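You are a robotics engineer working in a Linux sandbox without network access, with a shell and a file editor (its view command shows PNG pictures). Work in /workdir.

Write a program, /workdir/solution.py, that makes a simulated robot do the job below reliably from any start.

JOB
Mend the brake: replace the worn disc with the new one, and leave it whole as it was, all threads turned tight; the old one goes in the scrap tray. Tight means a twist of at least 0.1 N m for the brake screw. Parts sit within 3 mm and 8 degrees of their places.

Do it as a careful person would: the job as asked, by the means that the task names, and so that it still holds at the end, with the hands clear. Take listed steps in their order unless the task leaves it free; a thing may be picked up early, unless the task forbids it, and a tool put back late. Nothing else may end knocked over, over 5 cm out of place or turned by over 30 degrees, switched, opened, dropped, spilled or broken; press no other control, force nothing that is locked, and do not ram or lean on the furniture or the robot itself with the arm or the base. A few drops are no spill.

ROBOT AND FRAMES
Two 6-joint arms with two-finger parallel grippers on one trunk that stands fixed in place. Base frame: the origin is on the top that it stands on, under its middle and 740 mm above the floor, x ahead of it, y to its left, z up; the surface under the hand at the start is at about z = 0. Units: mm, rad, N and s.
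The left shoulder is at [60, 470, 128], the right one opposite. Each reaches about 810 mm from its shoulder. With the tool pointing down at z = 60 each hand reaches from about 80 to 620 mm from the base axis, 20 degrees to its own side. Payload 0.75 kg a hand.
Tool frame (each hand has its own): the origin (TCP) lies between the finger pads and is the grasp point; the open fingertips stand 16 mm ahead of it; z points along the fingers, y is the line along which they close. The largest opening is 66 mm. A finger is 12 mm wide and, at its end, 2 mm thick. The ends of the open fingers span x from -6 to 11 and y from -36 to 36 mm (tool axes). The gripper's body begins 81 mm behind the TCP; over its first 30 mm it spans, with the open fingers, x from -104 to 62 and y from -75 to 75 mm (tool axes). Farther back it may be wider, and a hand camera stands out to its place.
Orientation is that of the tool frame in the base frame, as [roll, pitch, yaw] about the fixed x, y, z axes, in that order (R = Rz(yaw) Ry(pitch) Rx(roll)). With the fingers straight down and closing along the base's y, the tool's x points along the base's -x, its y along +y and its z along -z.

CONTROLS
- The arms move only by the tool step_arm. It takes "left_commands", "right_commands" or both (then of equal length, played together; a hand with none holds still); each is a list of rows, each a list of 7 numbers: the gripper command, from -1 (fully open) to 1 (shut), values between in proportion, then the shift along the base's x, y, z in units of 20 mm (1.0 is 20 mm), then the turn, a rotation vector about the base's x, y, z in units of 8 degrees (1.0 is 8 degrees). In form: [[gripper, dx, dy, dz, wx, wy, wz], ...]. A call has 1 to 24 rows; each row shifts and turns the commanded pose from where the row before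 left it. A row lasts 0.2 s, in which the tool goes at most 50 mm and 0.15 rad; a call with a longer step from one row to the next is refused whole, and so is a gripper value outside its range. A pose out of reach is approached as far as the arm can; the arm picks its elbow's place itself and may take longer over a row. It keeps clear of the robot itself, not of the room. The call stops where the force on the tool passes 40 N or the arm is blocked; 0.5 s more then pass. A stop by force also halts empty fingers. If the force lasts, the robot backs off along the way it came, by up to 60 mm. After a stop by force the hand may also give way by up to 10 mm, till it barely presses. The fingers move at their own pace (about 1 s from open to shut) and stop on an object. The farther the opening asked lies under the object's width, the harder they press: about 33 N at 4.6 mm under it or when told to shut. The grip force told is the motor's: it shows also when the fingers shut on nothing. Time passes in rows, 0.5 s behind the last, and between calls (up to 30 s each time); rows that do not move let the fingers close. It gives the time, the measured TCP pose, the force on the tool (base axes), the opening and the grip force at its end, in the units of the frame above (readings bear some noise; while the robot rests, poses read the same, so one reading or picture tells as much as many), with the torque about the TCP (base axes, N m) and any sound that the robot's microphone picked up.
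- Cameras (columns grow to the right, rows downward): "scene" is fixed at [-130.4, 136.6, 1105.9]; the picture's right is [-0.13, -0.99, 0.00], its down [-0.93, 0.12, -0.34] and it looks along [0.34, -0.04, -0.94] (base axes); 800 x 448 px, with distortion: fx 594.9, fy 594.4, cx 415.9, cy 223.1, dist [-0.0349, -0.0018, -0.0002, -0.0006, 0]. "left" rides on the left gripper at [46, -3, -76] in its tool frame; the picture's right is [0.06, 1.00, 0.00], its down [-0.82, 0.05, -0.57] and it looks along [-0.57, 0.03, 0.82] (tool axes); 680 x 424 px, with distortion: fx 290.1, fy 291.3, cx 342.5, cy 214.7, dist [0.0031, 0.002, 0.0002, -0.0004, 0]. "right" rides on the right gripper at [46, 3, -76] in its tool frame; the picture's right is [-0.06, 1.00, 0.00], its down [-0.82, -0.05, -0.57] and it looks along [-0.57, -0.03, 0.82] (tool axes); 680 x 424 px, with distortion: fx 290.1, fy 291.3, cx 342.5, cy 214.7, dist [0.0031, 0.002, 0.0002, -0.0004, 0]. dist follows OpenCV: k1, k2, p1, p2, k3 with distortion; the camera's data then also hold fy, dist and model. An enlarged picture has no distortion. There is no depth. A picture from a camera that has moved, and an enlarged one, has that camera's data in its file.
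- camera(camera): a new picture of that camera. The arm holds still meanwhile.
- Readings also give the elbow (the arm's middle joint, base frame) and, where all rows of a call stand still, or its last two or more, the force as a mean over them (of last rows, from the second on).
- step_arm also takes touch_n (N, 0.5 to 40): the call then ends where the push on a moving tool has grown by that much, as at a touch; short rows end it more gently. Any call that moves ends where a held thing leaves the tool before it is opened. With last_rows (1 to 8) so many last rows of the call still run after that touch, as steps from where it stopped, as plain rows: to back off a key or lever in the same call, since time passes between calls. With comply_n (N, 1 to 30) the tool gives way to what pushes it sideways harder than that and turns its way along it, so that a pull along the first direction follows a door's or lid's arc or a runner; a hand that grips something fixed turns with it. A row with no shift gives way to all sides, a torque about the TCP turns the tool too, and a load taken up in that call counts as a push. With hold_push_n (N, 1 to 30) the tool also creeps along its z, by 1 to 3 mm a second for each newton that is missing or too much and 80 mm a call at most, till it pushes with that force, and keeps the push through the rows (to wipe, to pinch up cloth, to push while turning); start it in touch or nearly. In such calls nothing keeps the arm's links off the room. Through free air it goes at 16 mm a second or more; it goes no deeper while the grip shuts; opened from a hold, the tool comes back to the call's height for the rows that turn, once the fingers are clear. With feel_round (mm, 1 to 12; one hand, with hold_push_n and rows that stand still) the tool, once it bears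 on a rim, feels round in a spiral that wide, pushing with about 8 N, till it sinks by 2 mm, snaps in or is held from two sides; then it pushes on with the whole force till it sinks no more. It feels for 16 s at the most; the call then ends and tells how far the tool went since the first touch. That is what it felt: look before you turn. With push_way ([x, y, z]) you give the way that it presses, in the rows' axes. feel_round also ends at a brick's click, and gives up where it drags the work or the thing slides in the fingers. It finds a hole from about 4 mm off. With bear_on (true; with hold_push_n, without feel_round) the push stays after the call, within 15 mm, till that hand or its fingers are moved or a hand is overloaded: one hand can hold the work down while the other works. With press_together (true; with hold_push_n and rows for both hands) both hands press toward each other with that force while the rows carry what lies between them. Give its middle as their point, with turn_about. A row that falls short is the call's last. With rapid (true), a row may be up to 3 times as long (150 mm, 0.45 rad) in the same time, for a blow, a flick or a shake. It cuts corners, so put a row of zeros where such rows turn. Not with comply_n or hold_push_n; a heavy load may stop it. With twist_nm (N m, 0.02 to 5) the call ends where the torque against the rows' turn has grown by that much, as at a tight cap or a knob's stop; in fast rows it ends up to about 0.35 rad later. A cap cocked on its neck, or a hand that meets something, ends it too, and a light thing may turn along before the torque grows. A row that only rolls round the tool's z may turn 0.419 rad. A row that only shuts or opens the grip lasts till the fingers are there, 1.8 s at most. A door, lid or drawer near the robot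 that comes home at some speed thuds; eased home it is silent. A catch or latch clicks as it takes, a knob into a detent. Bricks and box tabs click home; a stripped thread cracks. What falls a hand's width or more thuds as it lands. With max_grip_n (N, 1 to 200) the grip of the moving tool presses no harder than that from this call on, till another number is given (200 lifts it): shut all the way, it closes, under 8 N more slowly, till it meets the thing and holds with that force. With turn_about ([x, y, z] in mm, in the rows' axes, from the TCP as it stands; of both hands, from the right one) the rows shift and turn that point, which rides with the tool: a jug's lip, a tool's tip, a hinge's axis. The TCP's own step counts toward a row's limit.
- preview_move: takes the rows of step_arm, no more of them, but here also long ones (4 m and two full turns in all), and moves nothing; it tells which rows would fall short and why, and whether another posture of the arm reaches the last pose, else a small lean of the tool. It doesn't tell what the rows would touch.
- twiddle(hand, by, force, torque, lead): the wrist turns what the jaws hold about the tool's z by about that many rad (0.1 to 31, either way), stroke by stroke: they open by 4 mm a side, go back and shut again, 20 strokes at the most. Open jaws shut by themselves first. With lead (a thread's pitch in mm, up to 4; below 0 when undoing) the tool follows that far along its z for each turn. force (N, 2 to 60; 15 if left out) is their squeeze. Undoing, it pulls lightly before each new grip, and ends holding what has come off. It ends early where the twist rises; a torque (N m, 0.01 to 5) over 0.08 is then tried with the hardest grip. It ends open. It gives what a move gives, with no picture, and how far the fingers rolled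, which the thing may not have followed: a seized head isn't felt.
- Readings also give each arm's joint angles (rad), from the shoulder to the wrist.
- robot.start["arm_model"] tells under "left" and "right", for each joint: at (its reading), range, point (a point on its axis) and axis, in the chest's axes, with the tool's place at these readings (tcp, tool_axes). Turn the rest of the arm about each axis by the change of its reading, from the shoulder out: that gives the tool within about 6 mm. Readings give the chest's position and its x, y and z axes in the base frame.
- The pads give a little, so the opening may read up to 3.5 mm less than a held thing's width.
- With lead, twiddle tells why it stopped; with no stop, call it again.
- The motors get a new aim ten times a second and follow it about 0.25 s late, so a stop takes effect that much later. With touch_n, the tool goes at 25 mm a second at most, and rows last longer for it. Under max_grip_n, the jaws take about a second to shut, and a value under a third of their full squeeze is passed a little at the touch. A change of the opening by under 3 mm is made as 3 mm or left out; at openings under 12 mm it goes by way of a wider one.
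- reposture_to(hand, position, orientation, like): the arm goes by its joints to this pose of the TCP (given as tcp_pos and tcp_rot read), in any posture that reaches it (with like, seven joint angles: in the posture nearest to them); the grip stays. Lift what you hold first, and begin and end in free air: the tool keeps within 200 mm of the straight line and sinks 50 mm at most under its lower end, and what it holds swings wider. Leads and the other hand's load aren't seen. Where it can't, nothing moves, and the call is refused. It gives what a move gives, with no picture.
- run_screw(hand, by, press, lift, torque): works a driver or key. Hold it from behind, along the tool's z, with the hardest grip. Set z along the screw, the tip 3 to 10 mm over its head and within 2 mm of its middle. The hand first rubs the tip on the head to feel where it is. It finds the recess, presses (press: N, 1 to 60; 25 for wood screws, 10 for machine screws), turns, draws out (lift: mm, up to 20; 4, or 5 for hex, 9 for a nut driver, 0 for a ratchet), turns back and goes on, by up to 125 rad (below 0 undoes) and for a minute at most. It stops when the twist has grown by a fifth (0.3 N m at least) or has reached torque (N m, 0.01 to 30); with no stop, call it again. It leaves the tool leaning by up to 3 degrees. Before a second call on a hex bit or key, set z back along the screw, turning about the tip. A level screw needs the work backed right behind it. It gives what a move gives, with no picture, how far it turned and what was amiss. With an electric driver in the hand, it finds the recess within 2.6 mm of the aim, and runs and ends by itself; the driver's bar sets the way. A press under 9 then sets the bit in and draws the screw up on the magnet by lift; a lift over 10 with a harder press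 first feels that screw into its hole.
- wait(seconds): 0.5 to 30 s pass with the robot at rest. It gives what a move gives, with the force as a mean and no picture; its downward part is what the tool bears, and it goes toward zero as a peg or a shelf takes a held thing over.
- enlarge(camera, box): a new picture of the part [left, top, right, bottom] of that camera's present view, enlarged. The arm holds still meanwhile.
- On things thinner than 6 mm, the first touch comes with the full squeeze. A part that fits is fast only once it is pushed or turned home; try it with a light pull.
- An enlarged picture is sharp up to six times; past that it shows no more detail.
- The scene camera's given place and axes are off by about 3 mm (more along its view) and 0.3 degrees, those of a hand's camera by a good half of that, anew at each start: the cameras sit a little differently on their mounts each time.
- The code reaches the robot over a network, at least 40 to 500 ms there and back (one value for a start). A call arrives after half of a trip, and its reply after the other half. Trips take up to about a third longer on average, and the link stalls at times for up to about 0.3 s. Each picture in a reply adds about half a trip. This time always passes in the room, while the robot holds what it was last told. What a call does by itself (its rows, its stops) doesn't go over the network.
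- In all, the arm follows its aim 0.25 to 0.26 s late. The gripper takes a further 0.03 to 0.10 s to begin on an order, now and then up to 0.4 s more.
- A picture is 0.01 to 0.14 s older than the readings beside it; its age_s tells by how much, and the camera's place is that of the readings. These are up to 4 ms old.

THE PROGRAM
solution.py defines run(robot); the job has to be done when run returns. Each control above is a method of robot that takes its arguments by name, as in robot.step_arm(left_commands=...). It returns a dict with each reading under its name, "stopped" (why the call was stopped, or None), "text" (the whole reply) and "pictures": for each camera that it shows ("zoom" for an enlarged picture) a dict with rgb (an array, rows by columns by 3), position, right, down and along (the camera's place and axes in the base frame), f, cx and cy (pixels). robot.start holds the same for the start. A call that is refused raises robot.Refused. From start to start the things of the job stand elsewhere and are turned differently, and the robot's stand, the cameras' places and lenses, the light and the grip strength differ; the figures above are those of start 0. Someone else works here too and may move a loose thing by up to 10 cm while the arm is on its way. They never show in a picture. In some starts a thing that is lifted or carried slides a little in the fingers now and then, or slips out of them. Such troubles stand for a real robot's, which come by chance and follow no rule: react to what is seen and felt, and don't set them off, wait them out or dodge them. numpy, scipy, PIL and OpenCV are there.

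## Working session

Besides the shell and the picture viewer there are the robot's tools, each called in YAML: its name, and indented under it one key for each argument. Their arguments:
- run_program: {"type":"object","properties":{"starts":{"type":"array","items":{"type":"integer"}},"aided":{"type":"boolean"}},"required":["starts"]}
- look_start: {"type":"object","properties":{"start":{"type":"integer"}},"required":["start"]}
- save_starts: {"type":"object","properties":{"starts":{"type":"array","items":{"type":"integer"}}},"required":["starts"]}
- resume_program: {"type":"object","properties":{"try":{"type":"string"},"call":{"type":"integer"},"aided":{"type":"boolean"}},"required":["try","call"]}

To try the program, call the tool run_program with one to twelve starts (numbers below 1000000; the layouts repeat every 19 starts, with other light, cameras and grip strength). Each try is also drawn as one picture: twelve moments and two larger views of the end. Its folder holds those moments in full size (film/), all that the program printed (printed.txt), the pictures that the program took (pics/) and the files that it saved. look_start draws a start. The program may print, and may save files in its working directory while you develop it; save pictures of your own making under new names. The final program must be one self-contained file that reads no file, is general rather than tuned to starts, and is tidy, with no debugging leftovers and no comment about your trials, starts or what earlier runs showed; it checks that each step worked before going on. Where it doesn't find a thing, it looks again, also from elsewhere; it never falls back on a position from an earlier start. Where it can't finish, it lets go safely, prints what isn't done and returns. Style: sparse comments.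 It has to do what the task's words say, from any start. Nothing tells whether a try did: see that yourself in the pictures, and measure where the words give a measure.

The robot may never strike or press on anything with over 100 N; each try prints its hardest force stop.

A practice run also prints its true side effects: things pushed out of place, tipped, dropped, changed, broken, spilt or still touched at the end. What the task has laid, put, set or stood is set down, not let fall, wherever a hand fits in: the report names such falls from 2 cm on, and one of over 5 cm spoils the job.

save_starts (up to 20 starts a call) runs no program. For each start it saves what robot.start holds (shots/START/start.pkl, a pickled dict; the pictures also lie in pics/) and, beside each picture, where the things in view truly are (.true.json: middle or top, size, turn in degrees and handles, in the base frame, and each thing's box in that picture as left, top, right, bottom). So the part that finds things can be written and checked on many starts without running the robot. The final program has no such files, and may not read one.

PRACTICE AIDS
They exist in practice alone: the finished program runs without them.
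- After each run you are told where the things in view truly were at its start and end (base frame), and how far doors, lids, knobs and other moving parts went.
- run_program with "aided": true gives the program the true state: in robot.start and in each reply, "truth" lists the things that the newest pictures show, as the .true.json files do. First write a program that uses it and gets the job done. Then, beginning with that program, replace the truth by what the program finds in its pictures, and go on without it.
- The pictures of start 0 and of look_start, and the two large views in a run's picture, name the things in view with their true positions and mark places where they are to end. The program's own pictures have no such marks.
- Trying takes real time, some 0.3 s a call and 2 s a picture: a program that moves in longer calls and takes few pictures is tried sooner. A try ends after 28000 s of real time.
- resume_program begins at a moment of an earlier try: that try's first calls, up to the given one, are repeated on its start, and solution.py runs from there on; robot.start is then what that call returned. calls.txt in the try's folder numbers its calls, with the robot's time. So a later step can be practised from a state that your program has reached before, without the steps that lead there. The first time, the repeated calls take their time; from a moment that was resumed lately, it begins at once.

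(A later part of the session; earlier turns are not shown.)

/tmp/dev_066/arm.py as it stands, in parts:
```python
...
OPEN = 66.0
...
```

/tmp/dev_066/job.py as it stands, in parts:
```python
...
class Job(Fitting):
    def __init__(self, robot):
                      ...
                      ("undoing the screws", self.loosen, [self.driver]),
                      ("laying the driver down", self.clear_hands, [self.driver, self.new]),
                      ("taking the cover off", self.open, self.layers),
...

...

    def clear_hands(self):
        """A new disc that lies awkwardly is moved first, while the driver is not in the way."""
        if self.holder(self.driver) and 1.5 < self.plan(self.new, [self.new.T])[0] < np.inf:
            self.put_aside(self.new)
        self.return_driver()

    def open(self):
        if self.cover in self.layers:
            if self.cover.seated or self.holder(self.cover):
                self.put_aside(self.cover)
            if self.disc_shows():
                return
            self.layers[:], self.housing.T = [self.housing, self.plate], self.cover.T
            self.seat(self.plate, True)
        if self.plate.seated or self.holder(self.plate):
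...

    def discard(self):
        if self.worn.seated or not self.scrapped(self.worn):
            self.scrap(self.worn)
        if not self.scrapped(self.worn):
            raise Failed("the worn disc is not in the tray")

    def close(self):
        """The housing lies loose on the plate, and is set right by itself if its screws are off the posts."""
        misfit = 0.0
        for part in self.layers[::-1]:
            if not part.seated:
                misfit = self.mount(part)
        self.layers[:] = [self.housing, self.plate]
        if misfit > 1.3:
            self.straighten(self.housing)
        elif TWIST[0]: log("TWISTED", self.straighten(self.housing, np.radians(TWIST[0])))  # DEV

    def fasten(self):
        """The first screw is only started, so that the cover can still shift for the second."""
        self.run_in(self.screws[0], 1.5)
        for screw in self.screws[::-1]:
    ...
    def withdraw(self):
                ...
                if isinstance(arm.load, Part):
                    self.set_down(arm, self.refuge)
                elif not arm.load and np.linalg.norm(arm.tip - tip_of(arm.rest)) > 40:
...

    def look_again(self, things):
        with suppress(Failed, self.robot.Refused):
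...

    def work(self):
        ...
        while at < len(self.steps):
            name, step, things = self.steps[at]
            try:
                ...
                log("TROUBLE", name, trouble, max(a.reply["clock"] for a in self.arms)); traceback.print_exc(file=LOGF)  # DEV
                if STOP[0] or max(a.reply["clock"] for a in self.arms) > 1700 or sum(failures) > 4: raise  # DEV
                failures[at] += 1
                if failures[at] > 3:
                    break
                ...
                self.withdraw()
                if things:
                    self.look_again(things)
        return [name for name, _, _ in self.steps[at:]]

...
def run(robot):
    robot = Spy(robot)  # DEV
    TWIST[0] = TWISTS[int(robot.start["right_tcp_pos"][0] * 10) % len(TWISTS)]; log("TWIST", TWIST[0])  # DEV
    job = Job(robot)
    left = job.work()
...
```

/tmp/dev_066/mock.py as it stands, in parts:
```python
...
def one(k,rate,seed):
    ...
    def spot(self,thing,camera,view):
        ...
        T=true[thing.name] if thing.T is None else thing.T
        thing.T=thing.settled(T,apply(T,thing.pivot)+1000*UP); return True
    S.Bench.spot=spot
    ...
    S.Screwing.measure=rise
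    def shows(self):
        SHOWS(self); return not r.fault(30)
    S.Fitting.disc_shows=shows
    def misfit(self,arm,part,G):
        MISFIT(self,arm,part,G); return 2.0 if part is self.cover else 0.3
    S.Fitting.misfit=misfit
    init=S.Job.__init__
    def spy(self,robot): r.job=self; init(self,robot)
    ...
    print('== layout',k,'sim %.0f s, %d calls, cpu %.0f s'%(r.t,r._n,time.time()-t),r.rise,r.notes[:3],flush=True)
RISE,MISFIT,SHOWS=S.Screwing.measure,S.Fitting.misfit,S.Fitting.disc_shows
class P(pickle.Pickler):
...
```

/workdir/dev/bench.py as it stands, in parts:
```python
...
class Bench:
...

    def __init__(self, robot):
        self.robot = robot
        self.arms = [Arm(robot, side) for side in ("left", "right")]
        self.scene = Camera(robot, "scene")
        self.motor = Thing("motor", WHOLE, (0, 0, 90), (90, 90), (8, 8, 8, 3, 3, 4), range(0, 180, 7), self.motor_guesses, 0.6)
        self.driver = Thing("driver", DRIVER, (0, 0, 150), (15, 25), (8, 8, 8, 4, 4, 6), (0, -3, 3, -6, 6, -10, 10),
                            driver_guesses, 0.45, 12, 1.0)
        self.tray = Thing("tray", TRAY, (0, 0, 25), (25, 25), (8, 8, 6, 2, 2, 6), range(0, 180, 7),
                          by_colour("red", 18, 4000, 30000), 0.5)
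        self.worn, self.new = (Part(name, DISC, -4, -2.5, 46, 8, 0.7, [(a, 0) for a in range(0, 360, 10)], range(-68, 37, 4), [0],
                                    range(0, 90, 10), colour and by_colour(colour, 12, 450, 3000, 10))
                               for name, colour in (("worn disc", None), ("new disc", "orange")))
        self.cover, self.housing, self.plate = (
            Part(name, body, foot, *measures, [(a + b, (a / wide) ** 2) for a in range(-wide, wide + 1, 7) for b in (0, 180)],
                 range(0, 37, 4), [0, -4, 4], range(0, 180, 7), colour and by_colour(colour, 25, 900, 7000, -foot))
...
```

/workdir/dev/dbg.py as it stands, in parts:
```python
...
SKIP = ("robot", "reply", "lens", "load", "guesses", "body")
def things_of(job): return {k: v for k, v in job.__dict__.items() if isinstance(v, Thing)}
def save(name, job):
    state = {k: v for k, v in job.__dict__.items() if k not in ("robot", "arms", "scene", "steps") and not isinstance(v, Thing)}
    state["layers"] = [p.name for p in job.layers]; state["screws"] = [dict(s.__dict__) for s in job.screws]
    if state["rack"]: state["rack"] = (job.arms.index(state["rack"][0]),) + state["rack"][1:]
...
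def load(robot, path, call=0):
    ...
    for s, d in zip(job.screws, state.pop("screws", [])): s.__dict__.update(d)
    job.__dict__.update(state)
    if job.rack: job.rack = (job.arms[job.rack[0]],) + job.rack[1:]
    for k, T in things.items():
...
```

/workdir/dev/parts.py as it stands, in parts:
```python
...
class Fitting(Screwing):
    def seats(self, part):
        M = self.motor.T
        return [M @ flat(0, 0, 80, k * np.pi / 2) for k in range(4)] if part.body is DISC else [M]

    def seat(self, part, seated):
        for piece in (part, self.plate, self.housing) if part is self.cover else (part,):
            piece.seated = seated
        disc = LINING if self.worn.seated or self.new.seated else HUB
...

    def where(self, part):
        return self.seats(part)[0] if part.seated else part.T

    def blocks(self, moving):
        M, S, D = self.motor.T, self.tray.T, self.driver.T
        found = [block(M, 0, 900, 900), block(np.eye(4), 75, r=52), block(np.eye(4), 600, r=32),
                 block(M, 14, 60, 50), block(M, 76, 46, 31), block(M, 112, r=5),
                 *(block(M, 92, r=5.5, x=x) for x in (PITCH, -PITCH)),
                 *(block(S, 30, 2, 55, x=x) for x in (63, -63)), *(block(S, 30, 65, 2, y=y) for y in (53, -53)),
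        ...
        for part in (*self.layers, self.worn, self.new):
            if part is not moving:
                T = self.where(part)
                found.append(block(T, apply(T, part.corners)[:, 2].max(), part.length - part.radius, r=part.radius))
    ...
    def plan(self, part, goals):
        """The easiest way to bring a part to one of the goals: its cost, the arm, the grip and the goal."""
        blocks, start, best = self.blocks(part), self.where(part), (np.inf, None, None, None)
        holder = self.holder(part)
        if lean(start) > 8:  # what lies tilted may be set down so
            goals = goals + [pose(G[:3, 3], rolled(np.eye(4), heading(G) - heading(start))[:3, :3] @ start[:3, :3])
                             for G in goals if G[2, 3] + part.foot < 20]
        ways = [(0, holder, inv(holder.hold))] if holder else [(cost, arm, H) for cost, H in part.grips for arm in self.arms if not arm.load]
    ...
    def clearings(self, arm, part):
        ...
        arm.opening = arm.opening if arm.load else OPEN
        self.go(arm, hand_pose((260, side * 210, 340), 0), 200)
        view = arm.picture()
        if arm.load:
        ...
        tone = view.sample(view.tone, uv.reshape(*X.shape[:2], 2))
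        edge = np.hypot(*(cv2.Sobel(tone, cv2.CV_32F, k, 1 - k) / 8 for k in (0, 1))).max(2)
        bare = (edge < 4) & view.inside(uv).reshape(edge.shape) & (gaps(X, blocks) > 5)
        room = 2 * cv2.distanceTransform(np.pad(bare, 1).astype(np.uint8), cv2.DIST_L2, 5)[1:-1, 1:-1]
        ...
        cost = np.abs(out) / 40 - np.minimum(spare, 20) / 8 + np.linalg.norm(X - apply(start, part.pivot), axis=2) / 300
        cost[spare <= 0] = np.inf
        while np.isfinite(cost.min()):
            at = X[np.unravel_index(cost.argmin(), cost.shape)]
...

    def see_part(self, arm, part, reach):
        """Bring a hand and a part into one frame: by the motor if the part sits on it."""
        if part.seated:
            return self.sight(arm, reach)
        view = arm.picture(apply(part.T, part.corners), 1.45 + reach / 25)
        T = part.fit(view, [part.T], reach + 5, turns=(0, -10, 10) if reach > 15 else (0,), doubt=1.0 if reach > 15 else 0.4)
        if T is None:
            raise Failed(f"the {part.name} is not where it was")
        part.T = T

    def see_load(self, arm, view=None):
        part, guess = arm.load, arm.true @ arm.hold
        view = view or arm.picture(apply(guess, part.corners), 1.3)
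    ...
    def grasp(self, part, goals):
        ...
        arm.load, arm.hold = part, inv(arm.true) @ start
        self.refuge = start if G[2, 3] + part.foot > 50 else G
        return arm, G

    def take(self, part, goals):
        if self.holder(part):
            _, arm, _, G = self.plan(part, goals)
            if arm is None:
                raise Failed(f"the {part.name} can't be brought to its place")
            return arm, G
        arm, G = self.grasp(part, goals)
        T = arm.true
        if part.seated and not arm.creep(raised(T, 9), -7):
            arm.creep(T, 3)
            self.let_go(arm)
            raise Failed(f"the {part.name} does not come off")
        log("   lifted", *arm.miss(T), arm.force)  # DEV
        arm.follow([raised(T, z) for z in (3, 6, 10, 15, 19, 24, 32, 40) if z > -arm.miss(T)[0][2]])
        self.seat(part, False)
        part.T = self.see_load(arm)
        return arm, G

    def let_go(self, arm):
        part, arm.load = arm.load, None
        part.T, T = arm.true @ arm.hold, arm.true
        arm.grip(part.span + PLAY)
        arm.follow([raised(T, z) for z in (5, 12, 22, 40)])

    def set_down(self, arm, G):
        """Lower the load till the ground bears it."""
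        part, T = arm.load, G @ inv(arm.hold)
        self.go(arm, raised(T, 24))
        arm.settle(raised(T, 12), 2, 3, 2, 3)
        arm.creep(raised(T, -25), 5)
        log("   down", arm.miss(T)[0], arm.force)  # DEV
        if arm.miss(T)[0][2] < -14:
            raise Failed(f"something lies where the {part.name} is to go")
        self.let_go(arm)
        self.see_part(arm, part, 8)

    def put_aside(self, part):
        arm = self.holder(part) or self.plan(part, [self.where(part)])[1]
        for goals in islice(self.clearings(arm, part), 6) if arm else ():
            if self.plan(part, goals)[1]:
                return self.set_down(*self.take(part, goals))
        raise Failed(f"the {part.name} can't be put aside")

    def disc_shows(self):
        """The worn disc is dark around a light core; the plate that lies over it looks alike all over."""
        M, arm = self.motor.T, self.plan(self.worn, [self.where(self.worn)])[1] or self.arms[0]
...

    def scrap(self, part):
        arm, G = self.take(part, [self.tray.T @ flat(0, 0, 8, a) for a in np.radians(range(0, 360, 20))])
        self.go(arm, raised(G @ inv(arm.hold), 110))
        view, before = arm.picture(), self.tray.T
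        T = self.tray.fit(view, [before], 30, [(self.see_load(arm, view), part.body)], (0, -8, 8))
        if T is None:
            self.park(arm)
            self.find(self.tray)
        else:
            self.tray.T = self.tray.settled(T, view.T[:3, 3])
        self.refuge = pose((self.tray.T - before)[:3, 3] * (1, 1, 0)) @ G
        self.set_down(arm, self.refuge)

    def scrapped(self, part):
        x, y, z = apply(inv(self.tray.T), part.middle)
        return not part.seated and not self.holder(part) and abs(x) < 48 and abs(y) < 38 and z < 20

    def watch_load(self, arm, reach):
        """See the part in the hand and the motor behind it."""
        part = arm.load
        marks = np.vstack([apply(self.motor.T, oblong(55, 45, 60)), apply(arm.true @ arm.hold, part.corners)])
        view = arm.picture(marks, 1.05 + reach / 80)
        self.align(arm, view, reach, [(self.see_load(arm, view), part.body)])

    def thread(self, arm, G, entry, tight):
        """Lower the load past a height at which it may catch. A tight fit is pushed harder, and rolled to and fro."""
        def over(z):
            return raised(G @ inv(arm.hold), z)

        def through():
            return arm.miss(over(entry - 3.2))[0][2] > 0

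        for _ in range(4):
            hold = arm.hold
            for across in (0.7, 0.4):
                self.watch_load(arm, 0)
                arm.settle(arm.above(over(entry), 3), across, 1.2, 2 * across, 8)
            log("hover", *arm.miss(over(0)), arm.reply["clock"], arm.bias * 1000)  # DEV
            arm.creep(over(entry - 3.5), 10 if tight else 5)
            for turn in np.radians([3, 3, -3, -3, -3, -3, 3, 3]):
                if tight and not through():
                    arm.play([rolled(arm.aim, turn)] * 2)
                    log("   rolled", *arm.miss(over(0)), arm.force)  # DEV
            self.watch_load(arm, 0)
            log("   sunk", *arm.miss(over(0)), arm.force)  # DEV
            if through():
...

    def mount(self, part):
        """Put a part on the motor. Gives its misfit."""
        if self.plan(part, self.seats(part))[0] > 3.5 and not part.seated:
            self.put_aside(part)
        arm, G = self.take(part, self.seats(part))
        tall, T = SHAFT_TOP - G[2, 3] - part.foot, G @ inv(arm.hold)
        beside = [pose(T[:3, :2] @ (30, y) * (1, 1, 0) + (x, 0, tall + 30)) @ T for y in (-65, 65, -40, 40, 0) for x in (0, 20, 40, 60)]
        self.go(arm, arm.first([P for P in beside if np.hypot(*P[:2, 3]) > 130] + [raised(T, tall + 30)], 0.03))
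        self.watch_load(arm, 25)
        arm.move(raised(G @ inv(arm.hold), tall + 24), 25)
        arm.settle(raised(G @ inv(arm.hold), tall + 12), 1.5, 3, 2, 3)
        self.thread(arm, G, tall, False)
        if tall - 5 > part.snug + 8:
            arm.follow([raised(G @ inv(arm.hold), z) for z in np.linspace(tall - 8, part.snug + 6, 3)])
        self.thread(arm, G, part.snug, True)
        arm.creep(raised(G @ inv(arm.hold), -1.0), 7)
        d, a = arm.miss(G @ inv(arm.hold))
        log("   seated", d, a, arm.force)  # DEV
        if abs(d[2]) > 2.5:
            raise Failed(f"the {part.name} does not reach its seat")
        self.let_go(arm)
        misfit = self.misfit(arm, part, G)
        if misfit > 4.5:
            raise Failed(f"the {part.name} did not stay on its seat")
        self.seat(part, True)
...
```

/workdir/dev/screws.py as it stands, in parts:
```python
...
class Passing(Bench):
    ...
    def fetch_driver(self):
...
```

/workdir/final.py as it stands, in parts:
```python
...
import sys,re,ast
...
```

View /workdir/pics/v.png

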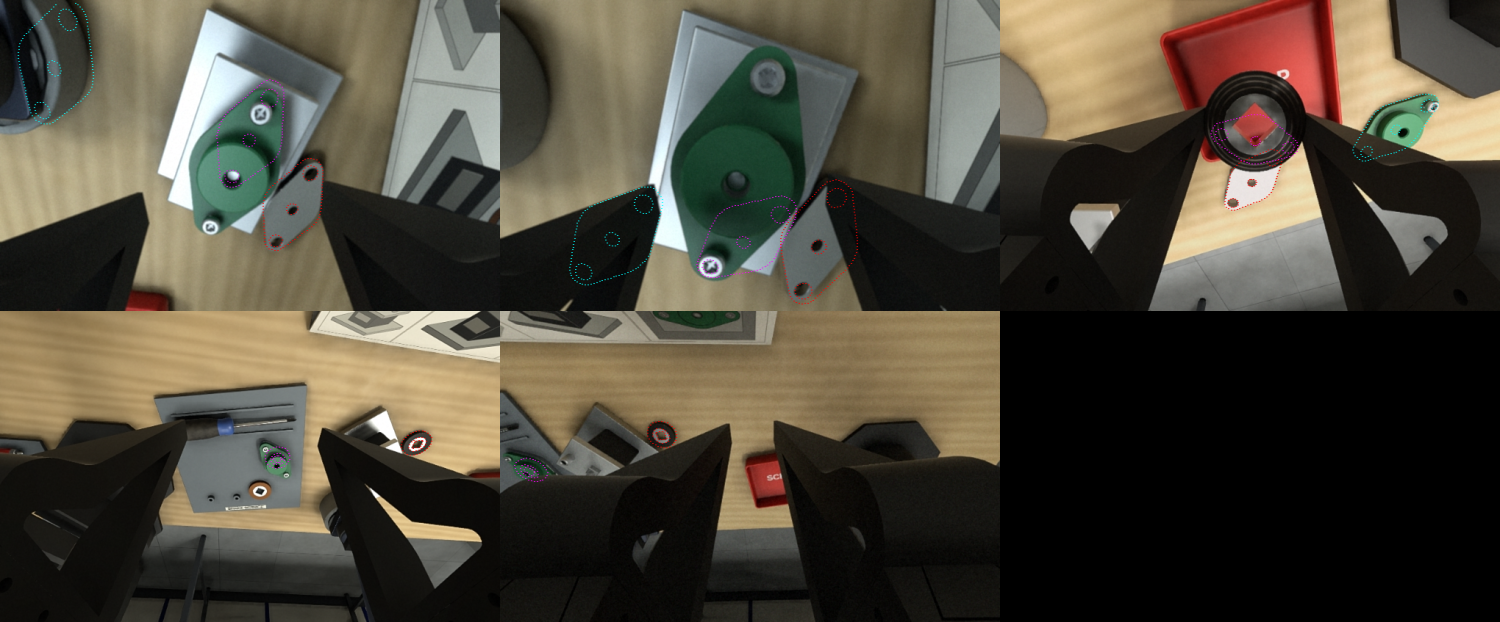

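```bash
cd /workdir; cat > /tmp/e3.py <<'E'
import sys,re; sys.path.insert(0,'/tmp')
from ed import sub
src=open('/workdir/dev/parts.py').read()
def replace_def(name,new):
    global src
    m=re.search(r'    def %s\(.*?(?=\n    def |\Z)'%name,src,re.S); assert m,name
    src=src[:m.start()]+new.strip('\n')+('\n' if new.strip() else '')+src[m.end()+(0 if new.strip() else 1):]
replace_def('seats','''
    def seats(self, part):
        M = self.motor.T
        if part.body is DISC:
            return [M @ flat(0, 0, 80, k * np.pi / 2) for k in range(4)]
        return [M, rolled(M, np.pi)] if part is self.plate else [M]
''')
replace_def('where','''
    def where(self, part):
        return self.seats(part)[0] if part.seated else part.T

    def aloft(self, part, T=None):
        """Whether a part is up on the motor, not down on the table."""
        return apply(self.where(part) if T is None else T, part.pivot)[2] > 50
''')
replace_def('see_part','''
    def see_part(self, arm, part, reach):
        """Bring a hand and a part into one frame: by the motor if the part sits on it."""
        if part.seated:
            return self.sight(arm, reach)
        view = arm.picture(apply(part.T, part.corners), 1.45 + reach / 25)
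        others = [(self.motor.T, BARE[:3] + STUDS)] + [(self.where(self.housing), HOUSING)] * (part is self.plate)
        T = part.fit(view, [part.T], reach + 5, others, (0, -10, 10) if reach > 15 else (0,), 1.0 if reach > 15 else 0.4)
        if T is None:
            raise Failed(f"the {part.name} is not where it was")
        part.T = T
''')
replace_def('see_load','''
    def see_load(self, arm, view=None, strict=False):
        """Strictly, it must not have tilted in the fingers; nor may the cover have sunk, as it does when it loses its plate."""
        part, guess = arm.load, arm.true @ arm.hold
        view = view or arm.picture(apply(guess, part.corners), 1.3)
        T = part.fit(view, [guess], 0, doubt=0.4, least=0.8)
        if T is None:
            hinge = pose(part.pivot)
            swings = [guess @ hinge @ pose(R=rot(a * inv(arm.hold)[:3, 1])) @ inv(hinge) for a in (0, -0.2, 0.2, -0.4, 0.4)]
            T = part.fit(view, swings, 8, turns=(0, -10, 10))
        if T is None:
            raise Failed(f"the {part.name} is not seen in the hand")
        arm.hold = inv(arm.true) @ T
        arm.focus = apply(arm.hold, part.foot * UP)
        sunk = (part.pivot - apply(inv(guess) @ T, part.pivot))[2]
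        if strict and (lean(inv(guess) @ T) > 7 or part is self.cover and sunk > 3.5):
            raise Failed(f"the {part.name} has slid in the fingers")
        return T
''')
replace_def('take','''
    def take(self, part, goals):
        if self.holder(part):
            _, arm, _, G = self.plan(part, goals)
            if arm is None:
                raise Failed(f"the {part.name} can't be brought to its place")
            return arm, G
        arm, G = self.grasp(part, goals)
        self.lift(arm)
        part.T = self.see_load(arm, strict=self.aloft(part, G))
        return arm, G

    def lift(self, arm):
        part, T = arm.load, arm.true
        if self.aloft(part, T @ arm.hold) and not arm.creep(raised(T, 9), -7):
            arm.creep(T, 3)
            self.let_go(arm)
            raise Failed(f"the {part.name} does not come off")
        log("   lifted", *arm.miss(T), arm.force)  # DEV
        self.seat(part, False)
        arm.follow([raised(T, z) for z in (3, 6, 10, 15, 19, 24, 32, 40) if z > -arm.miss(T)[0][2]])

    def unload(self, arm):
        """Get rid of a part after a failure."""
        part = arm.load
        if part.seated:
            return self.let_go(arm)
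        foot = apply(arm.true @ arm.hold, part.foot * UP) - self.motor.middle
        if np.hypot(*foot[:2]) < 70 and -20 < foot[2] < 30:
            self.lift(arm)
        if self.aloft(part, self.refuge):
            return self.put_aside(part)
        self.set_down(arm, self.refuge)
''')
replace_def('set_down','''
    def set_down(self, arm, G):
        """Lower the load till the ground bears it."""
        part, T = arm.load, G @ inv(arm.hold)
        self.go(arm, raised(T, 28))
        arm.settle(arm.above(T, 15), 2, 3, 2, 3)
        arm.creep(raised(T, -25), 5)
        log("   down", arm.miss(T)[0], arm.force)  # DEV
        if arm.miss(T)[0][2] < -17:
            self.refuge = arm.true @ arm.hold @ pose(100 * UP)
            raise Failed(f"something lies where the {part.name} is to go")
        self.let_go(arm)
        self.see_part(arm, part, 8)
''')
replace_def('put_aside','''
    def put_aside(self, part):
        self.busy = part
        arm = self.holder(part) or self.plan(part, [self.where(part)])[1]
        for goals in islice(self.clearings(arm, part), 8) if arm else ():
            if self.plan(part, goals)[1]:
                return self.set_down(*self.take(part, goals))
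        raise Failed(f"the {part.name} can't be put aside")
''')
replace_def('disc_shows','''
    def side_views(self, part):
        """Pictures of a part from aside, the easiest first."""
        T, blocks, views = self.where(part), self.blocks(part), []
        middle = apply(T, part.pivot)
        for arm, turn in product(self.arms, np.radians(range(0, 360, 15))):
            way = circle(1, 0)[round((heading(T) + turn) * 24 / np.pi) % 48]
            H = hand_pose(middle + 110 * way + 125 * UP, np.arctan2(way[1], way[0]))
            sight_line = np.linspace(middle + 45 * unit(way + UP), apply(H, arm.mount[:3, 3]), 20)
            if not arm.load and gaps(sight_line, blocks[1:]).min() > 18:
                views.append((self.strain(arm, H, part, blocks) + np.cos(turn) ** 2 + np.linalg.norm(arm.tip - tip_of(H)) / 300, arm, H))
        for cost, arm, H in sorted(views, key=lambda view: view[0])[:6:3]:
            if cost < np.inf:
                arm.opening = OPEN
                self.go(arm, H)
                yield arm.picture(apply(T, part.corners), 2.2)

    def came_apart(self):
        """The plate can slip out from under the housing unfelt. If its lower edge doesn't show, they are two from now on."""
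        if self.cover not in self.layers:
            return False
        skirt, missing = [Solid("plate", [lozenge(83.5), lozenge(92)])], False
        for view in self.side_views(self.cover):
            T = self.housing.fit(view, [self.where(self.cover)], 25, turns=(0, -6, 6))
            if T is not None:
                T = inv(view.T) @ T
                X, uv, normal, _ = edge_points(view, T, skirt, [(T, HOUSING)], 3)
                band = np.abs(((view.project(apply(T, X + 8 * UP)) - uv) * normal).sum(1)) * (X[:, 2] < 84)
                offset, clear = edge_peaks(view, uv, normal, 6)
                shown = (clear * (np.abs(offset) < 0.12 * band[:, None] + 0.5)).max(1)[band > band.max() / 2]
                log("plate shows %.2f" % shown.mean(), len(shown), "band %.0f" % band.max())  # DEV
                missing = shown.mean() < 0.36
                if not missing:
                    break
        if missing:
            self.layers[:], self.busy = [self.housing, self.plate], self.plate
            self.housing.T = self.where(self.cover)
            self.plate.T, self.plate.lost = pose((self.motor.middle - self.housing.middle) / 2) @ self.housing.T, True
            self.seat(self.plate, False)
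        return missing
''')
replace_def('scrap','''
    def scrap(self, part):
        self.busy = part
        arm, G = self.take(part, [self.tray.T @ flat(0, 0, 8, a) for a in np.radians(range(0, 360, 20))])
        self.go(arm, raised(G @ inv(arm.hold), 110))
        view, before = arm.picture(), self.tray.T
        held = [(self.see_load(arm, view), part.body)]
        T = self.tray.fit(view, [before], 30, held, (0, -8, 8))
        for guess in self.tray.guesses(view) if T is None else ():
            T = self.tray.fit(view, [guess], 45, held, self.tray.turns)
        if T is None:
            self.put_aside(part)
            self.find(self.tray, near=self.tray.middle)
            raise Failed("the tray is not where it was")
        self.tray.T = self.tray.settled(T, view.T[:3, 3])
        self.refuge = pose((self.tray.T - before)[:3, 3] * (1, 1, 0)) @ G
        self.set_down(arm, self.refuge)
''')
replace_def('watch_load','''
    def watch_load(self, arm, reach):
        """See the part in the hand and the motor behind it."""
        part = arm.load
        marks = np.vstack([apply(self.motor.T, oblong(55, 45, 60)), apply(arm.true @ arm.hold, part.corners)])
        view = arm.picture(marks, 1.05 + reach / 80)
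        self.align(arm, view, reach, [(self.see_load(arm, view, True), part.body)])

    def wriggle(self, arm, T):
        """Roll a part that sticks to and fro, under the push that is on it, till it is down at T."""
        for turn in np.radians([3, 3, -3, -3, -3, -3, 3, 3]):
            if arm.miss(T)[0][2] < 0:
                arm.play([rolled(arm.aim, turn)] * 2)
                log("   rolled", *arm.miss(T), arm.force)  # DEV
''')
replace_def('thread','''
    def thread(self, arm, G, entry, tight):
        """Lower the load past a height at which it may catch. A tight fit is pushed harder."""
        def over(z):
            return raised(G @ inv(arm.hold), z)

        for _ in range(4):
            for across in (0.7, 0.4):
                self.watch_load(arm, 0)
                arm.settle(arm.above(over(entry), 3), across, 1.2, 2 * across, 8)
            log("hover", *arm.miss(over(0)), arm.reply["clock"], arm.bias * 1000)  # DEV
            arm.creep(over(entry - 3.5), 10 if tight else 5)
            if tight:
                self.wriggle(arm, over(entry - 3.2))
            self.watch_load(arm, 0)
            log("   sunk", *arm.miss(over(0)), arm.force)  # DEV
            if arm.miss(over(entry - 3.2))[0][2] > 0:
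                return
            arm.creep(over(entry + 2), -8)
        raise Failed(f"the {arm.load.name} does not go on")
''')
replace_def('misfit','''
    def see_on_motor(self, arm, part, guesses, reach):
        """Whether a part shows on the motor, near one of the guesses."""
        arm.opening = OPEN
        self.overlook(arm, arm.roll)
        view = self.sight(arm, 12 + reach, [(guesses[0], part.body)])
        for _ in range(2):
            T = part.fit(view, guesses, reach, turns=part.turns if reach else (0, -4, 4), doubt=1.0 if reach else 0.3,
                         least=0.75 if reach else None)
            if T is None:
                return False
            self.align(arm, view, 0, [(T, part.body)])
            guesses, reach = [T], 0
        part.T = T
        log("   left", apply(inv(self.motor.T) @ T, part.pivot), np.degrees(rotvec(inv(self.motor.T) @ T)), "misfit %.1f" % self.misfit(part), [(t["name"][:5], t["centre"], t["yaw"], t["tilt"]) for t in TRUTH[0].get("truth", []) if t["name"] in ("joint motor", "new disc", "pressure plate", "green magnet housing", "brake screw") and "centre" in t])  # DEV
        return True

    def misfit(self, part):
        """How far the rim of a part lies from where it should on the motor."""
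        rim = part.pivot + np.outer((1, -1), (min(PITCH, part.length), 0, 0))
        return min(np.linalg.norm((apply(part.T, rim) - apply(G, rim)) * (1, 1, 0.6), axis=1).max() for G in self.seats(part))

    def trace(self, part):
        """Find a part again: on the motor, if there is room for it, else on the table."""
        G, last = self.seats(part)[0], self.where(part)
        self.seat(part, False)
        over = (self.housing, self.plate, self.worn, self.new) if part.body is DISC else (self.housing,)
        if not any(other.seated for other in over) and (self.aloft(part) or part.lost):
            free = [arm for arm in self.arms if not arm.load]
            arm = min(free, key=lambda arm: np.linalg.norm(arm.points[0] - self.motor.middle))
            if self.see_on_motor(arm, part, [G, raised(G, 16)], 20):
                part.T, part.lost = rolled(part.T, np.pi * (part.T[:3, 0] @ G[:3, 0] < 0)), False
                return self.seat(part, self.misfit(part) < 3)
        self.find(part, near=apply(last, part.pivot))
''')
replace_def('mount','''
    def mount(self, part):
        self.busy = part
        if self.plan(part, self.seats(part))[0] > 3.5:
            self.put_aside(part)
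        arm, G = self.take(part, self.seats(part))
        tall, T = SHAFT_TOP - G[2, 3] - part.foot, G @ inv(arm.hold)
        beside = [pose(T[:3, :2] @ (30, y) * (1, 1, 0) + (x, 0, tall + 30)) @ T for y in (-65, 65, -40, 40, 0) for x in (0, 20, 40, 60)]
        self.go(arm, arm.first([P for P in beside if np.hypot(*P[:2, 3]) > 130] + [raised(T, tall + 30)], 0.03))
        self.watch_load(arm, 25)
        arm.move(raised(G @ inv(arm.hold), tall + 24), 25)
        arm.settle(raised(G @ inv(arm.hold), tall + 12), 1.5, 3, 2, 3)
        self.thread(arm, G, tall, False)
        if tall - 5 > part.snug + 8:
            arm.follow([raised(G @ inv(arm.hold), z) for z in np.linspace(tall - 8, part.snug + 6, 3)])
        self.thread(arm, G, part.snug, True)
        arm.creep(raised(G @ inv(arm.hold), -1.0), 7)
        self.wriggle(arm, raised(G @ inv(arm.hold), 2.2))
        log("   seated", *arm.miss(G @ inv(arm.hold)), arm.force)  # DEV
        self.let_go(arm)
        if not self.see_on_motor(arm, part, [G], 0) or self.misfit(part) > 4:
            raise Failed(f"the {part.name} does not lie on its seat")
        self.seat(part, True)
''')
replace_def('straighten','''
    def straighten(self, part):
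        """Turn a part right where it lies on the motor."""
        self.busy = part
        arm, G = self.grasp(part, self.seats(part))
        arm.focus = apply(arm.hold, part.pivot)
        for _ in range(3):
            self.watch_load(arm, 0)
            turn = heading(G @ inv(arm.true @ arm.hold))
            log("straighten", np.degrees(turn), *arm.miss(G @ inv(arm.hold)), arm.force)  # DEV
            if abs(turn) > 0.012:
                arm.settle(spun(arm.true, arm.focus, turn), 1.0, 2.0, 0.4, 4)
        self.let_go(arm)
        if not self.see_on_motor(arm, part, [G], 0):
            raise Failed(f"the {part.name} does not lie on its seat")
''')
open('/workdir/dev/parts.py','w').write(src)
sub('parts.py','''        blocks, start, best = self.blocks(part), self.where(part), (np.inf, None, None, None)
        holder = self.holder(part)
''','''        if part.lost:
            raise Failed(f"the {part.name} is not found")
        blocks, start, best = self.blocks(part), self.where(part), (np.inf, None, None, None)
        holder, start = self.holder(part), raised(start, max(0, 3 - apply(start, part.pivot)[2]))
''')
sub('parts.py',"for G in goals if G[2, 3] + part.foot < 20]","for G in goals if not self.aloft(part, G)]")
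sub('parts.py',"self.refuge = start if G[2, 3] + part.foot > 50 else G","self.refuge = start if self.aloft(part, G) else G")
sub('parts.py','''        edge = np.hypot(*(cv2.Sobel(tone, cv2.CV_32F, k, 1 - k) / 8 for k in (0, 1))).max(2)
        bare = (edge < 4) &''','''        edge = np.hypot(*(cv2.Sobel(cv2.GaussianBlur(tone, (0, 0), 0.8), cv2.CV_32F, k, 1 - k) / 8 for k in (0, 1))).max(2)
        bare = (edge < np.clip(3 * np.median(edge), 3.5, 7)) &''')
sub('parts.py','''        cost[spare <= 0] = np.inf
''','''        cost[(spare <= 0) | (X[..., 0] > 70 + max(self.motor.middle[0], self.driver.middle[0]))] = np.inf
''')
sub('parts.py','''        self.go(arm, hand_pose((260, side * 210, 340), 0), 200)
''','''        self.go(arm, hand_pose((190, side * 210, 220) if arm.load else (260, side * 210, 340), 0), 200)
''')
sub('parts.py','''            if part is not moving:
''','''            if part is not moving and not part.lost:
''')
sub('screws.py','''        arm = self.holder(self.driver) or self.pick_driver()
        if from_behind(arm) and askew(arm):''','''        self.busy = self.driver
        arm = self.holder(self.driver) or self.pick_driver()
        if from_behind(arm) and askew(arm):''')
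sub('screws.py','''            return
        arm = self.holder(self.driver) or self.pick_driver()
''','''            return
        self.busy = self.driver
        arm = self.holder(self.driver) or self.pick_driver()
''')
src=open('/workdir/dev/job.py').read()
replace_def('__init__','''
    def __init__(self, robot):
        super().__init__(robot)
        self.screws = [Screw(1), Screw(-1)]
        self.steps = [("finding the things", self.survey),
                      ("undoing the screws", self.loosen),
                      ("laying the driver down", self.clear_hands),
                      ("taking the cover off", self.open),
                      ("putting the worn disc in the scrap tray", self.discard),
                      ("fitting the new disc", self.renew),
                      ("putting the cover back", self.close),
                      ("tightening the screws", self.fasten),
                      ("putting the driver back", self.return_driver)]
''')
replace_def('clear_hands','''
    def clear_hands(self):
        """A new disc that lies awkwardly is moved first, while the driver is not in the way."""
        if self.holder(self.driver) and not self.new.lost and 1.5 < self.plan(self.new, [self.new.T])[0] < np.inf:
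            self.put_aside(self.new)
        self.return_driver()
''')
replace_def('open','''
    def open(self):
        for part in self.layers:
            if self.aloft(part) or self.holder(part) or part.lost:
                self.put_aside(part)
        if self.came_apart():
            raise Failed("the plate has slipped out")
''')
replace_def('discard','''
    def discard(self):
        if not self.scrapped(self.worn):
            self.scrap(self.worn)
        if not self.scrapped(self.worn):
            raise Failed("the worn disc is not in the tray")

    def renew(self):
        if not self.new.seated:
            self.mount(self.new)
''')
replace_def('close','''
    def close(self):
        """The housing lies loose on the plate, and is set right by itself if its screws are off the posts."""
        if self.housing in self.layers and self.aloft(self.housing) and not self.plate.seated:
            self.put_aside(self.housing)
        for part in self.layers[::-1]:
            if not part.seated:
                self.mount(part)
        if self.came_apart():
            raise Failed("the plate has slipped out")
        self.housing.T, self.layers[:] = self.layers[0].T, [self.housing, self.plate]
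        if self.misfit(self.housing) > 1.3:
            self.straighten(self.housing)
''')
replace_def('look_again','''
    def look_again(self):
        """Find the motor again, and the thing that was being handled."""
        thing, body = self.busy, self.motor.body
        if self.motor.T is None or thing is self.motor:
            return
        with suppress(Failed, self.robot.Refused):
            self.motor.body = BARE
            self.find_motor()
        self.motor.body = body
        with suppress(Failed, self.robot.Refused):
            if thing is self.driver and not self.holder(thing):
                self.find(thing)
            elif not self.holder(thing):
                self.trace(thing)
                if thing is self.cover and self.came_apart():
                    self.trace(self.plate)
''')
open('/workdir/dev/job.py','w').write(src)
sub('job.py','self.set_down(arm, self.refuge)','self.unload(arm)')
sub('job.py','name, step, things = self.steps[at]','name, step = self.steps[at]')
sub('job.py','''                if things:
                    self.look_again(things)
        return [name for name, _, _ in self.steps[at:]]''','''                self.look_again()
        return [name for name, _ in self.steps[at:]]''')
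sub('job.py','> 1700 or sum(failures) > 4: raise','> 2600 or sum(failures) > 9: raise')
sub('job.py','if failures[at] > 3:','if failures[at] > 6:')
sub('job.py','''    TWIST[0] = TWISTS[int(robot.start["right_tcp_pos"][0] * 10) % len(TWISTS)]; log("TWIST", TWIST[0])  # DEV
''','')
sub('dbg.py','''    state["layers"] =''','''    state["lost"] = [k for k, v in things_of(job).items() if v.lost]
    state["layers"] =''')
sub('dbg.py','''    job.__dict__.update(state)
''','''    for k in state.pop("lost", []): getattr(job, k).lost = True
    job.__dict__.update(state)
''')
sub('dbg.py','if isinstance(v, Thing)}','if isinstance(v, Thing) and k != "busy"}')
sub('mock.py','''    def shows(self):
        SHOWS(self); return not r.fault(30)
    S.Fitting.disc_shows=shows
    def misfit(self,arm,part,G):
        MISFIT(self,arm,part,G); return 2.0 if part is self.cover else 0.3
    S.Fitting.misfit=misfit
''','''    def peaks(view,uv,n,reach,keep=5): return np.zeros((len(uv),1)),np.full((len(uv),1),0.1 if gone[0] else 0.8)
    gone=[False]; S.edge_peaks=peaks
    def apart(self):
        gone[0]=r.fault(60); return APART(self)
    S.Fitting.came_apart=apart
    def on(self,arm,part,guesses,reach):
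        if reach and r.rng.random()<.6: return False
        ok=ON(self,arm,part,guesses,reach)
        if ok and part is self.cover: part.T=rolled(part.T,.05)
        return ok
    S.Fitting.see_on_motor=on
''')
sub('mock.py','RISE,MISFIT,SHOWS=S.Screwing.measure,S.Fitting.misfit,S.Fitting.disc_shows','RISE,APART,ON=S.Screwing.measure,S.Fitting.came_apart,S.Fitting.see_on_motor')
sub('mock.py','''        thing.T=thing.settled(T,apply(T,thing.pivot)+1000*UP); return True''','''        if isinstance(thing,Part) and np.hypot(*(apply(T,thing.pivot)-self.motor.middle)[:2])<105: T=pose((0,np.sign(T[1,3]-self.motor.T[1,3])*120,0))@T
        thing.T=thing.settled(T,apply(T,thing.pivot)+1000*UP); thing.lost=False; return True''')
E
python /tmp/e3.py; ./mk.sh "" bench.py screws.py parts.py job.py; (python dev/mock.py 0 0 1 2 3 4 5 6 7 8 9 > /tmp/m1.txt &  python dev/mock.py 0 10 11 12 13 14 15 16 17 18 > /tmp/m2.txt; wait); cat /tmp/m1.txt /tmp/m2.txt | grep -v '!!\|saved' | cut -c1-170
```

```text
Traceback (most recent call last):
  File "/workdir/solution.py", line 2045, in work
    step()
    ~~~~^^
  File "/workdir/solution.py", line 1981, in discard
    if not self.scrapped(self.worn):
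           ~~~~~~~~~~~~~^^^^^^^^^^^
  File "/workdir/solution.py", line 1835, in scrapped
    x, y, z = apply(inv(self.tray.T), part.middle)
                                      ^^^^^^^^^^^
  File "/workdir/solution.py", line 907, in middle
    return apply(self.T, self.pivot)
  File "/workdir/solution.py", line 40, in apply
    return np.asarray(X, float) @ T[:3, :3].T + T[:3, 3]
                                  ~^^^^^^^^
TypeError: 'NoneType' object is not subscriptable
== layout 0 sim 523 s, 286 calls, cpu 5 s {1: np.float64(4.0), -1: np.float64(4.0)} []
Traceback (most recent call last):
  File "/workdir/solution.py", line 2045, in work
    step()
    ~~~~^^
  File "/workdir/solution.py", line 1981, in discard
    if not self.scrapped(self.worn):
           ~~~~~~~~~~~~~^^^^^^^^^^^
  File "/workdir/solution.py", line 1835, in scrapped
    x, y, z = apply(inv(self.tray.T), part.middle)
                                      ^^^^^^^^^^^
  File "/workdir/solution.py", line 907, in middle
    return apply(self.T, self.pivot)
  File "/workdir/solution.py", line 40, in apply
    return np.asarray(X, float) @ T[:3, :3].T + T[:3, 3]
                                  ~^^^^^^^^
TypeError: 'NoneType' object is not subscriptable
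== layout 1 sim 530 s, 294 calls, cpu 5 s {1: np.float64(4.0), -1: np.float64(4.0)} []
Traceback (most recent call last):
  File "/workdir/solution.py", line 2045, in work
    step()
    ~~~~^^
  File "/workdir/solution.py", line 1981, in discard
    if not self.scrapped(self.worn):
           ~~~~~~~~~~~~~^^^^^^^^^^^
  File "/workdir/solution.py", line 1835, in scrapped
    x, y, z = apply(inv(self.tray.T), part.middle)
                                      ^^^^^^^^^^^
  File "/workdir/solution.py", line 907, in middle
    return apply(self.T, self.pivot)
  File "/workdir/solution.py", line 40, in apply
    return np.asarray(X, float) @ T[:3, :3].T + T[:3, 3]
                                  ~^^^^^^^^
TypeError: 'NoneType' object is not subscriptable
== layout 2 sim 453 s, 253 calls, cpu 3 s {1: np.float64(4.0), -1: np.float64(4.0)} []
Traceback (most recent call last):
  File "/workdir/solution.py", line 2045, in work
    step()
    ~~~~^^
  File "/workdir/solution.py", line 1981, in discard
    if not self.scrapped(self.worn):
           ~~~~~~~~~~~~~^^^^^^^^^^^
  File "/workdir/solution.py", line 1835, in scrapped
    x, y, z = apply(inv(self.tray.T), part.middle)
                                      ^^^^^^^^^^^
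  File "/workdir/solution.py", line 907, in middle
    return apply(self.T, self.pivot)
  File "/workdir/solution.py", line 40, in apply
    return np.asarray(X, float) @ T[:3, :3].T + T[:3, 3]
                                  ~^^^^^^^^
TypeError: 'NoneType' object is not subscriptable
== layout 3 sim 456 s, 262 calls, cpu 3 s {1: np.float64(4.0), -1: np.float64(4.0)} []
Traceback (most recent call last):
  File "/workdir/solution.py", line 2045, in work
    step()
    ~~~~^^
  File "/workdir/solution.py", line 1981, in discard
    if not self.scrapped(self.worn):
           ~~~~~~~~~~~~~^^^^^^^^^^^
  File "/workdir/solution.py", line 1835, in scrapped
    x, y, z = apply(inv(self.tray.T), part.middle)
                                      ^^^^^^^^^^^
  File "/workdir/solution.py", line 907, in middle
    return apply(self.T, self.pivot)
  File "/workdir/solution.py", line 40, in apply
    return np.asarray(X, float) @ T[:3, :3].T + T[:3, 3]
                                  ~^^^^^^^^
TypeError: 'NoneType' object is not subscriptable
== layout 4 sim 520 s, 294 calls, cpu 5 s {1: np.float64(4.0), -1: np.float64(4.0)} []
Traceback (most recent call last):
  File "/workdir/solution.py", line 2045, in work
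    step()
    ~~~~^^
  File "/workdir/solution.py", line 1981, in discard
    if not self.scrapped(self.worn):
           ~~~~~~~~~~~~~^^^^^^^^^^^
  File "/workdir/solution.py", line 1835, in scrapped
    x, y, z = apply(inv(self.tray.T), part.middle)
                                      ^^^^^^^^^^^
  File "/workdir/solution.py", line 907, in middle
    return apply(self.T, self.pivot)
  File "/workdir/solution.py", line 40, in apply
    return np.asarray(X, float) @ T[:3, :3].T + T[:3, 3]
                                  ~^^^^^^^^
TypeError: 'NoneType' object is not subscriptable
== layout 5 sim 541 s, 298 calls, cpu 5 s {1: np.float64(4.0), -1: np.float64(4.0)} []
Traceback (most recent call last):
  File "/workdir/solution.py", line 2045, in work
    step()
    ~~~~^^
  File "/workdir/solution.py", line 1981, in discard
    if not self.scrapped(self.worn):
           ~~~~~~~~~~~~~^^^^^^^^^^^
  File "/workdir/solution.py", line 1835, in scrapped
    x, y, z = apply(inv(self.tray.T), part.middle)
                                      ^^^^^^^^^^^
  File "/workdir/solution.py", line 907, in middle
    return apply(self.T, self.pivot)
  File "/workdir/solution.py", line 40, in apply
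    return np.asarray(X, float) @ T[:3, :3].T + T[:3, 3]
                                  ~^^^^^^^^
TypeError: 'NoneType' object is not subscriptable
== layout 6 sim 461 s, 260 calls, cpu 4 s {1: np.float64(4.0), -1: np.float64(4.0)} []
Traceback (most recent call last):
  File "/workdir/solution.py", line 2045, in work
    step()
    ~~~~^^
  File "/workdir/solution.py", line 1981, in discard
    if not self.scrapped(self.worn):
           ~~~~~~~~~~~~~^^^^^^^^^^^
  File "/workdir/solution.py", line 1835, in scrapped
    x, y, z = apply(inv(self.tray.T), part.middle)
                                      ^^^^^^^^^^^
  File "/workdir/solution.py", line 907, in middle
    return apply(self.T, self.pivot)
  File "/workdir/solution.py", line 40, in apply
    return np.asarray(X, float) @ T[:3, :3].T + T[:3, 3]
                                  ~^^^^^^^^
TypeError: 'NoneType' object is not subscriptable
== layout 7 sim 464 s, 256 calls, cpu 5 s {1: np.float64(4.0), -1: np.float64(4.0)} []
Traceback (most recent call last):
  File "/workdir/solution.py", line 2045, in work
    step()
    ~~~~^^
  File "/workdir/solution.py", line 1981, in discard
    if not self.scrapped(self.worn):
           ~~~~~~~~~~~~~^^^^^^^^^^^
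  File "/workdir/solution.py", line 1835, in scrapped
    x, y, z = apply(inv(self.tray.T), part.middle)
                                      ^^^^^^^^^^^
  File "/workdir/solution.py", line 907, in middle
    return apply(self.T, self.pivot)
  File "/workdir/solution.py", line 40, in apply
    return np.asarray(X, float) @ T[:3, :3].T + T[:3, 3]
                                  ~^^^^^^^^
TypeError: 'NoneType' object is not subscriptable
== layout 8 sim 540 s, 295 calls, cpu 5 s {1: np.float64(4.0), -1: np.float64(4.0)} []
Traceback (most recent call last):
  File "/workdir/solution.py", line 2045, in work
    step()
    ~~~~^^
  File "/workdir/solution.py", line 1981, in discard
    if not self.scrapped(self.worn):
           ~~~~~~~~~~~~~^^^^^^^^^^^
  File "/workdir/solution.py", line 1835, in scrapped
    x, y, z = apply(inv(self.tray.T), part.middle)
                                      ^^^^^^^^^^^
  File "/workdir/solution.py", line 907, in middle
    return apply(self.T, self.pivot)
  File "/workdir/solution.py", line 40, in apply
    return np.asarray(X, float) @ T[:3, :3].T + T[:3, 3]
                                  ~^^^^^^^^
TypeError: 'NoneType' object is not subscriptable
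== layout 9 sim 454 s, 252 calls, cpu 4 s {1: np.float64(4.0), -1: np.float64(4.0)} []
Traceback (most recent call last):
  File "/workdir/solution.py", line 2045, in work
    step()
    ~~~~^^
  File "/workdir/solution.py", line 1981, in discard
    if not self.scrapped(self.worn):
           ~~~~~~~~~~~~~^^^^^^^^^^^
  File "/workdir/solution.py", line 1835, in scrapped
    x, y, z = apply(inv(self.tray.T), part.middle)
                                      ^^^^^^^^^^^
  File "/workdir/solution.py", line 907, in middle
    return apply(self.T, self.pivot)
  File "/workdir/solution.py", line 40, in apply
    return np.asarray(X, float) @ T[:3, :3].T + T[:3, 3]
                                  ~^^^^^^^^
TypeError: 'NoneType' object is not subscriptable
== layout 10 sim 454 s, 256 calls, cpu 5 s {1: np.float64(4.0), -1: np.float64(4.0)} []
Traceback (most recent call last):
  File "/workdir/solution.py", line 2045, in work
    step()
    ~~~~^^
  File "/workdir/solution.py", line 1981, in discard
    if not self.scrapped(self.worn):
           ~~~~~~~~~~~~~^^^^^^^^^^^
  File "/workdir/solution.py", line 1835, in scrapped
    x, y, z = apply(inv(self.tray.T), part.middle)
                                      ^^^^^^^^^^^
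  File "/workdir/solution.py", line 907, in middle
    return apply(self.T, self.pivot)
  File "/workdir/solution.py", line 40, in apply
    return np.asarray(X, float) @ T[:3, :3].T + T[:3, 3]
                                  ~^^^^^^^^
TypeError: 'NoneType' object is not subscriptable
== layout 11 sim 447 s, 252 calls, cpu 4 s {1: np.float64(4.0), -1: np.float64(4.0)} []
Traceback (most recent call last):
  File "/workdir/solution.py", line 2045, in work
    step()
    ~~~~^^
  File "/workdir/solution.py", line 1981, in discard
    if not self.scrapped(self.worn):
           ~~~~~~~~~~~~~^^^^^^^^^^^
  File "/workdir/solution.py", line 1835, in scrapped
    x, y, z = apply(inv(self.tray.T), part.middle)
                                      ^^^^^^^^^^^
  File "/workdir/solution.py", line 907, in middle
    return apply(self.T, self.pivot)
  File "/workdir/solution.py", line 40, in apply
    return np.asarray(X, float) @ T[:3, :3].T + T[:3, 3]
                                  ~^^^^^^^^
TypeError: 'NoneType' object is not subscriptable
== layout 12 sim 456 s, 258 calls, cpu 3 s {1: np.float64(4.0), -1: np.float64(4.0)} []
Traceback (most recent call last):
  File "/workdir/solution.py", line 2045, in work
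    step()
    ~~~~^^
  File "/workdir/solution.py", line 1981, in discard
    if not self.scrapped(self.worn):
           ~~~~~~~~~~~~~^^^^^^^^^^^
  File "/workdir/solution.py", line 1835, in scrapped
    x, y, z = apply(inv(self.tray.T), part.middle)
                                      ^^^^^^^^^^^
  File "/workdir/solution.py", line 907, in middle
    return apply(self.T, self.pivot)
  File "/workdir/solution.py", line 40, in apply
    return np.asarray(X, float) @ T[:3, :3].T + T[:3, 3]
                                  ~^^^^^^^^
TypeError: 'NoneType' object is not subscriptable
== layout 13 sim 459 s, 258 calls, cpu 4 s {1: np.float64(4.0), -1: np.float64(4.0)} []
Traceback (most recent call last):
  File "/workdir/solution.py", line 2045, in work
    step()
    ~~~~^^
  File "/workdir/solution.py", line 1981, in discard
    if not self.scrapped(self.worn):
           ~~~~~~~~~~~~~^^^^^^^^^^^
  File "/workdir/solution.py", line 1835, in scrapped
    x, y, z = apply(inv(self.tray.T), part.middle)
                                      ^^^^^^^^^^^
  File "/workdir/solution.py", line 907, in middle
    return apply(self.T, self.pivot)
  File "/workdir/solution.py", line 40, in apply
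    return np.asarray(X, float) @ T[:3, :3].T + T[:3, 3]
                                  ~^^^^^^^^
TypeError: 'NoneType' object is not subscriptable
== layout 14 sim 454 s, 255 calls, cpu 4 s {1: np.float64(4.0), -1: np.float64(4.0)} []
Traceback (most recent call last):
  File "/workdir/solution.py", line 2045, in work
    step()
    ~~~~^^
  File "/workdir/solution.py", line 1981, in discard
    if not self.scrapped(self.worn):
           ~~~~~~~~~~~~~^^^^^^^^^^^
  File "/workdir/solution.py", line 1835, in scrapped
    x, y, z = apply(inv(self.tray.T), part.middle)
                                      ^^^^^^^^^^^
  File "/workdir/solution.py", line 907, in middle
    return apply(self.T, self.pivot)
  File "/workdir/solution.py", line 40, in apply
    return np.asarray(X, float) @ T[:3, :3].T + T[:3, 3]
                                  ~^^^^^^^^
TypeError: 'NoneType' object is not subscriptable
== layout 15 sim 456 s, 252 calls, cpu 4 s {1: np.float64(4.0), -1: np.float64(4.0)} []
Traceback (most recent call last):
  File "/workdir/solution.py", line 2045, in work
    step()
    ~~~~^^
  File "/workdir/solution.py", line 1981, in discard
    if not self.scrapped(self.worn):
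           ~~~~~~~~~~~~~^^^^^^^^^^^
  File "/workdir/solution.py", line 1835, in scrapped
    x, y, z = apply(inv(self.tray.T), part.middle)
                                      ^^^^^^^^^^^
  File "/workdir/solution.py", line 907, in middle
    return apply(self.T, self.pivot)
  File "/workdir/solution.py", line 40, in apply
    return np.asarray(X, float) @ T[:3, :3].T + T[:3, 3]
                                  ~^^^^^^^^
TypeError: 'NoneType' object is not subscriptable
== layout 16 sim 527 s, 292 calls, cpu 4 s {1: np.float64(4.0), -1: np.float64(4.0)} []
Traceback (most recent call last):
  File "/workdir/solution.py", line 2045, in work
    step()
    ~~~~^^
  File "/workdir/solution.py", line 1981, in discard
    if not self.scrapped(self.worn):
           ~~~~~~~~~~~~~^^^^^^^^^^^
  File "/workdir/solution.py", line 1835, in scrapped
    x, y, z = apply(inv(self.tray.T), part.middle)
                                      ^^^^^^^^^^^
  File "/workdir/solution.py", line 907, in middle
    return apply(self.T, self.pivot)
  File "/workdir/solution.py", line 40, in apply
    return np.asarray(X, float) @ T[:3, :3].T + T[:3, 3]
                                  ~^^^^^^^^
TypeError: 'NoneType' object is not subscriptable
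== layout 17 sim 520 s, 285 calls, cpu 6 s {1: np.float64(4.0), -1: np.float64(4.0)} []
Traceback (most recent call last):
  File "/workdir/solution.py", line 2045, in work
    step()
    ~~~~^^
  File "/workdir/solution.py", line 1981, in discard
    if not self.scrapped(self.worn):
           ~~~~~~~~~~~~~^^^^^^^^^^^
  File "/workdir/solution.py", line 1835, in scrapped
    x, y, z = apply(inv(self.tray.T), part.middle)
                                      ^^^^^^^^^^^
  File "/workdir/solution.py", line 907, in middle
    return apply(self.T, self.pivot)
  File "/workdir/solution.py", line 40, in apply
    return np.asarray(X, float) @ T[:3, :3].T + T[:3, 3]
                                  ~^^^^^^^^
TypeError: 'NoneType' object is not subscriptable
== layout 18 sim 528 s, 292 calls, cpu 8 s {1: np.float64(4.0), -1: np.float64(4.0)} []
```

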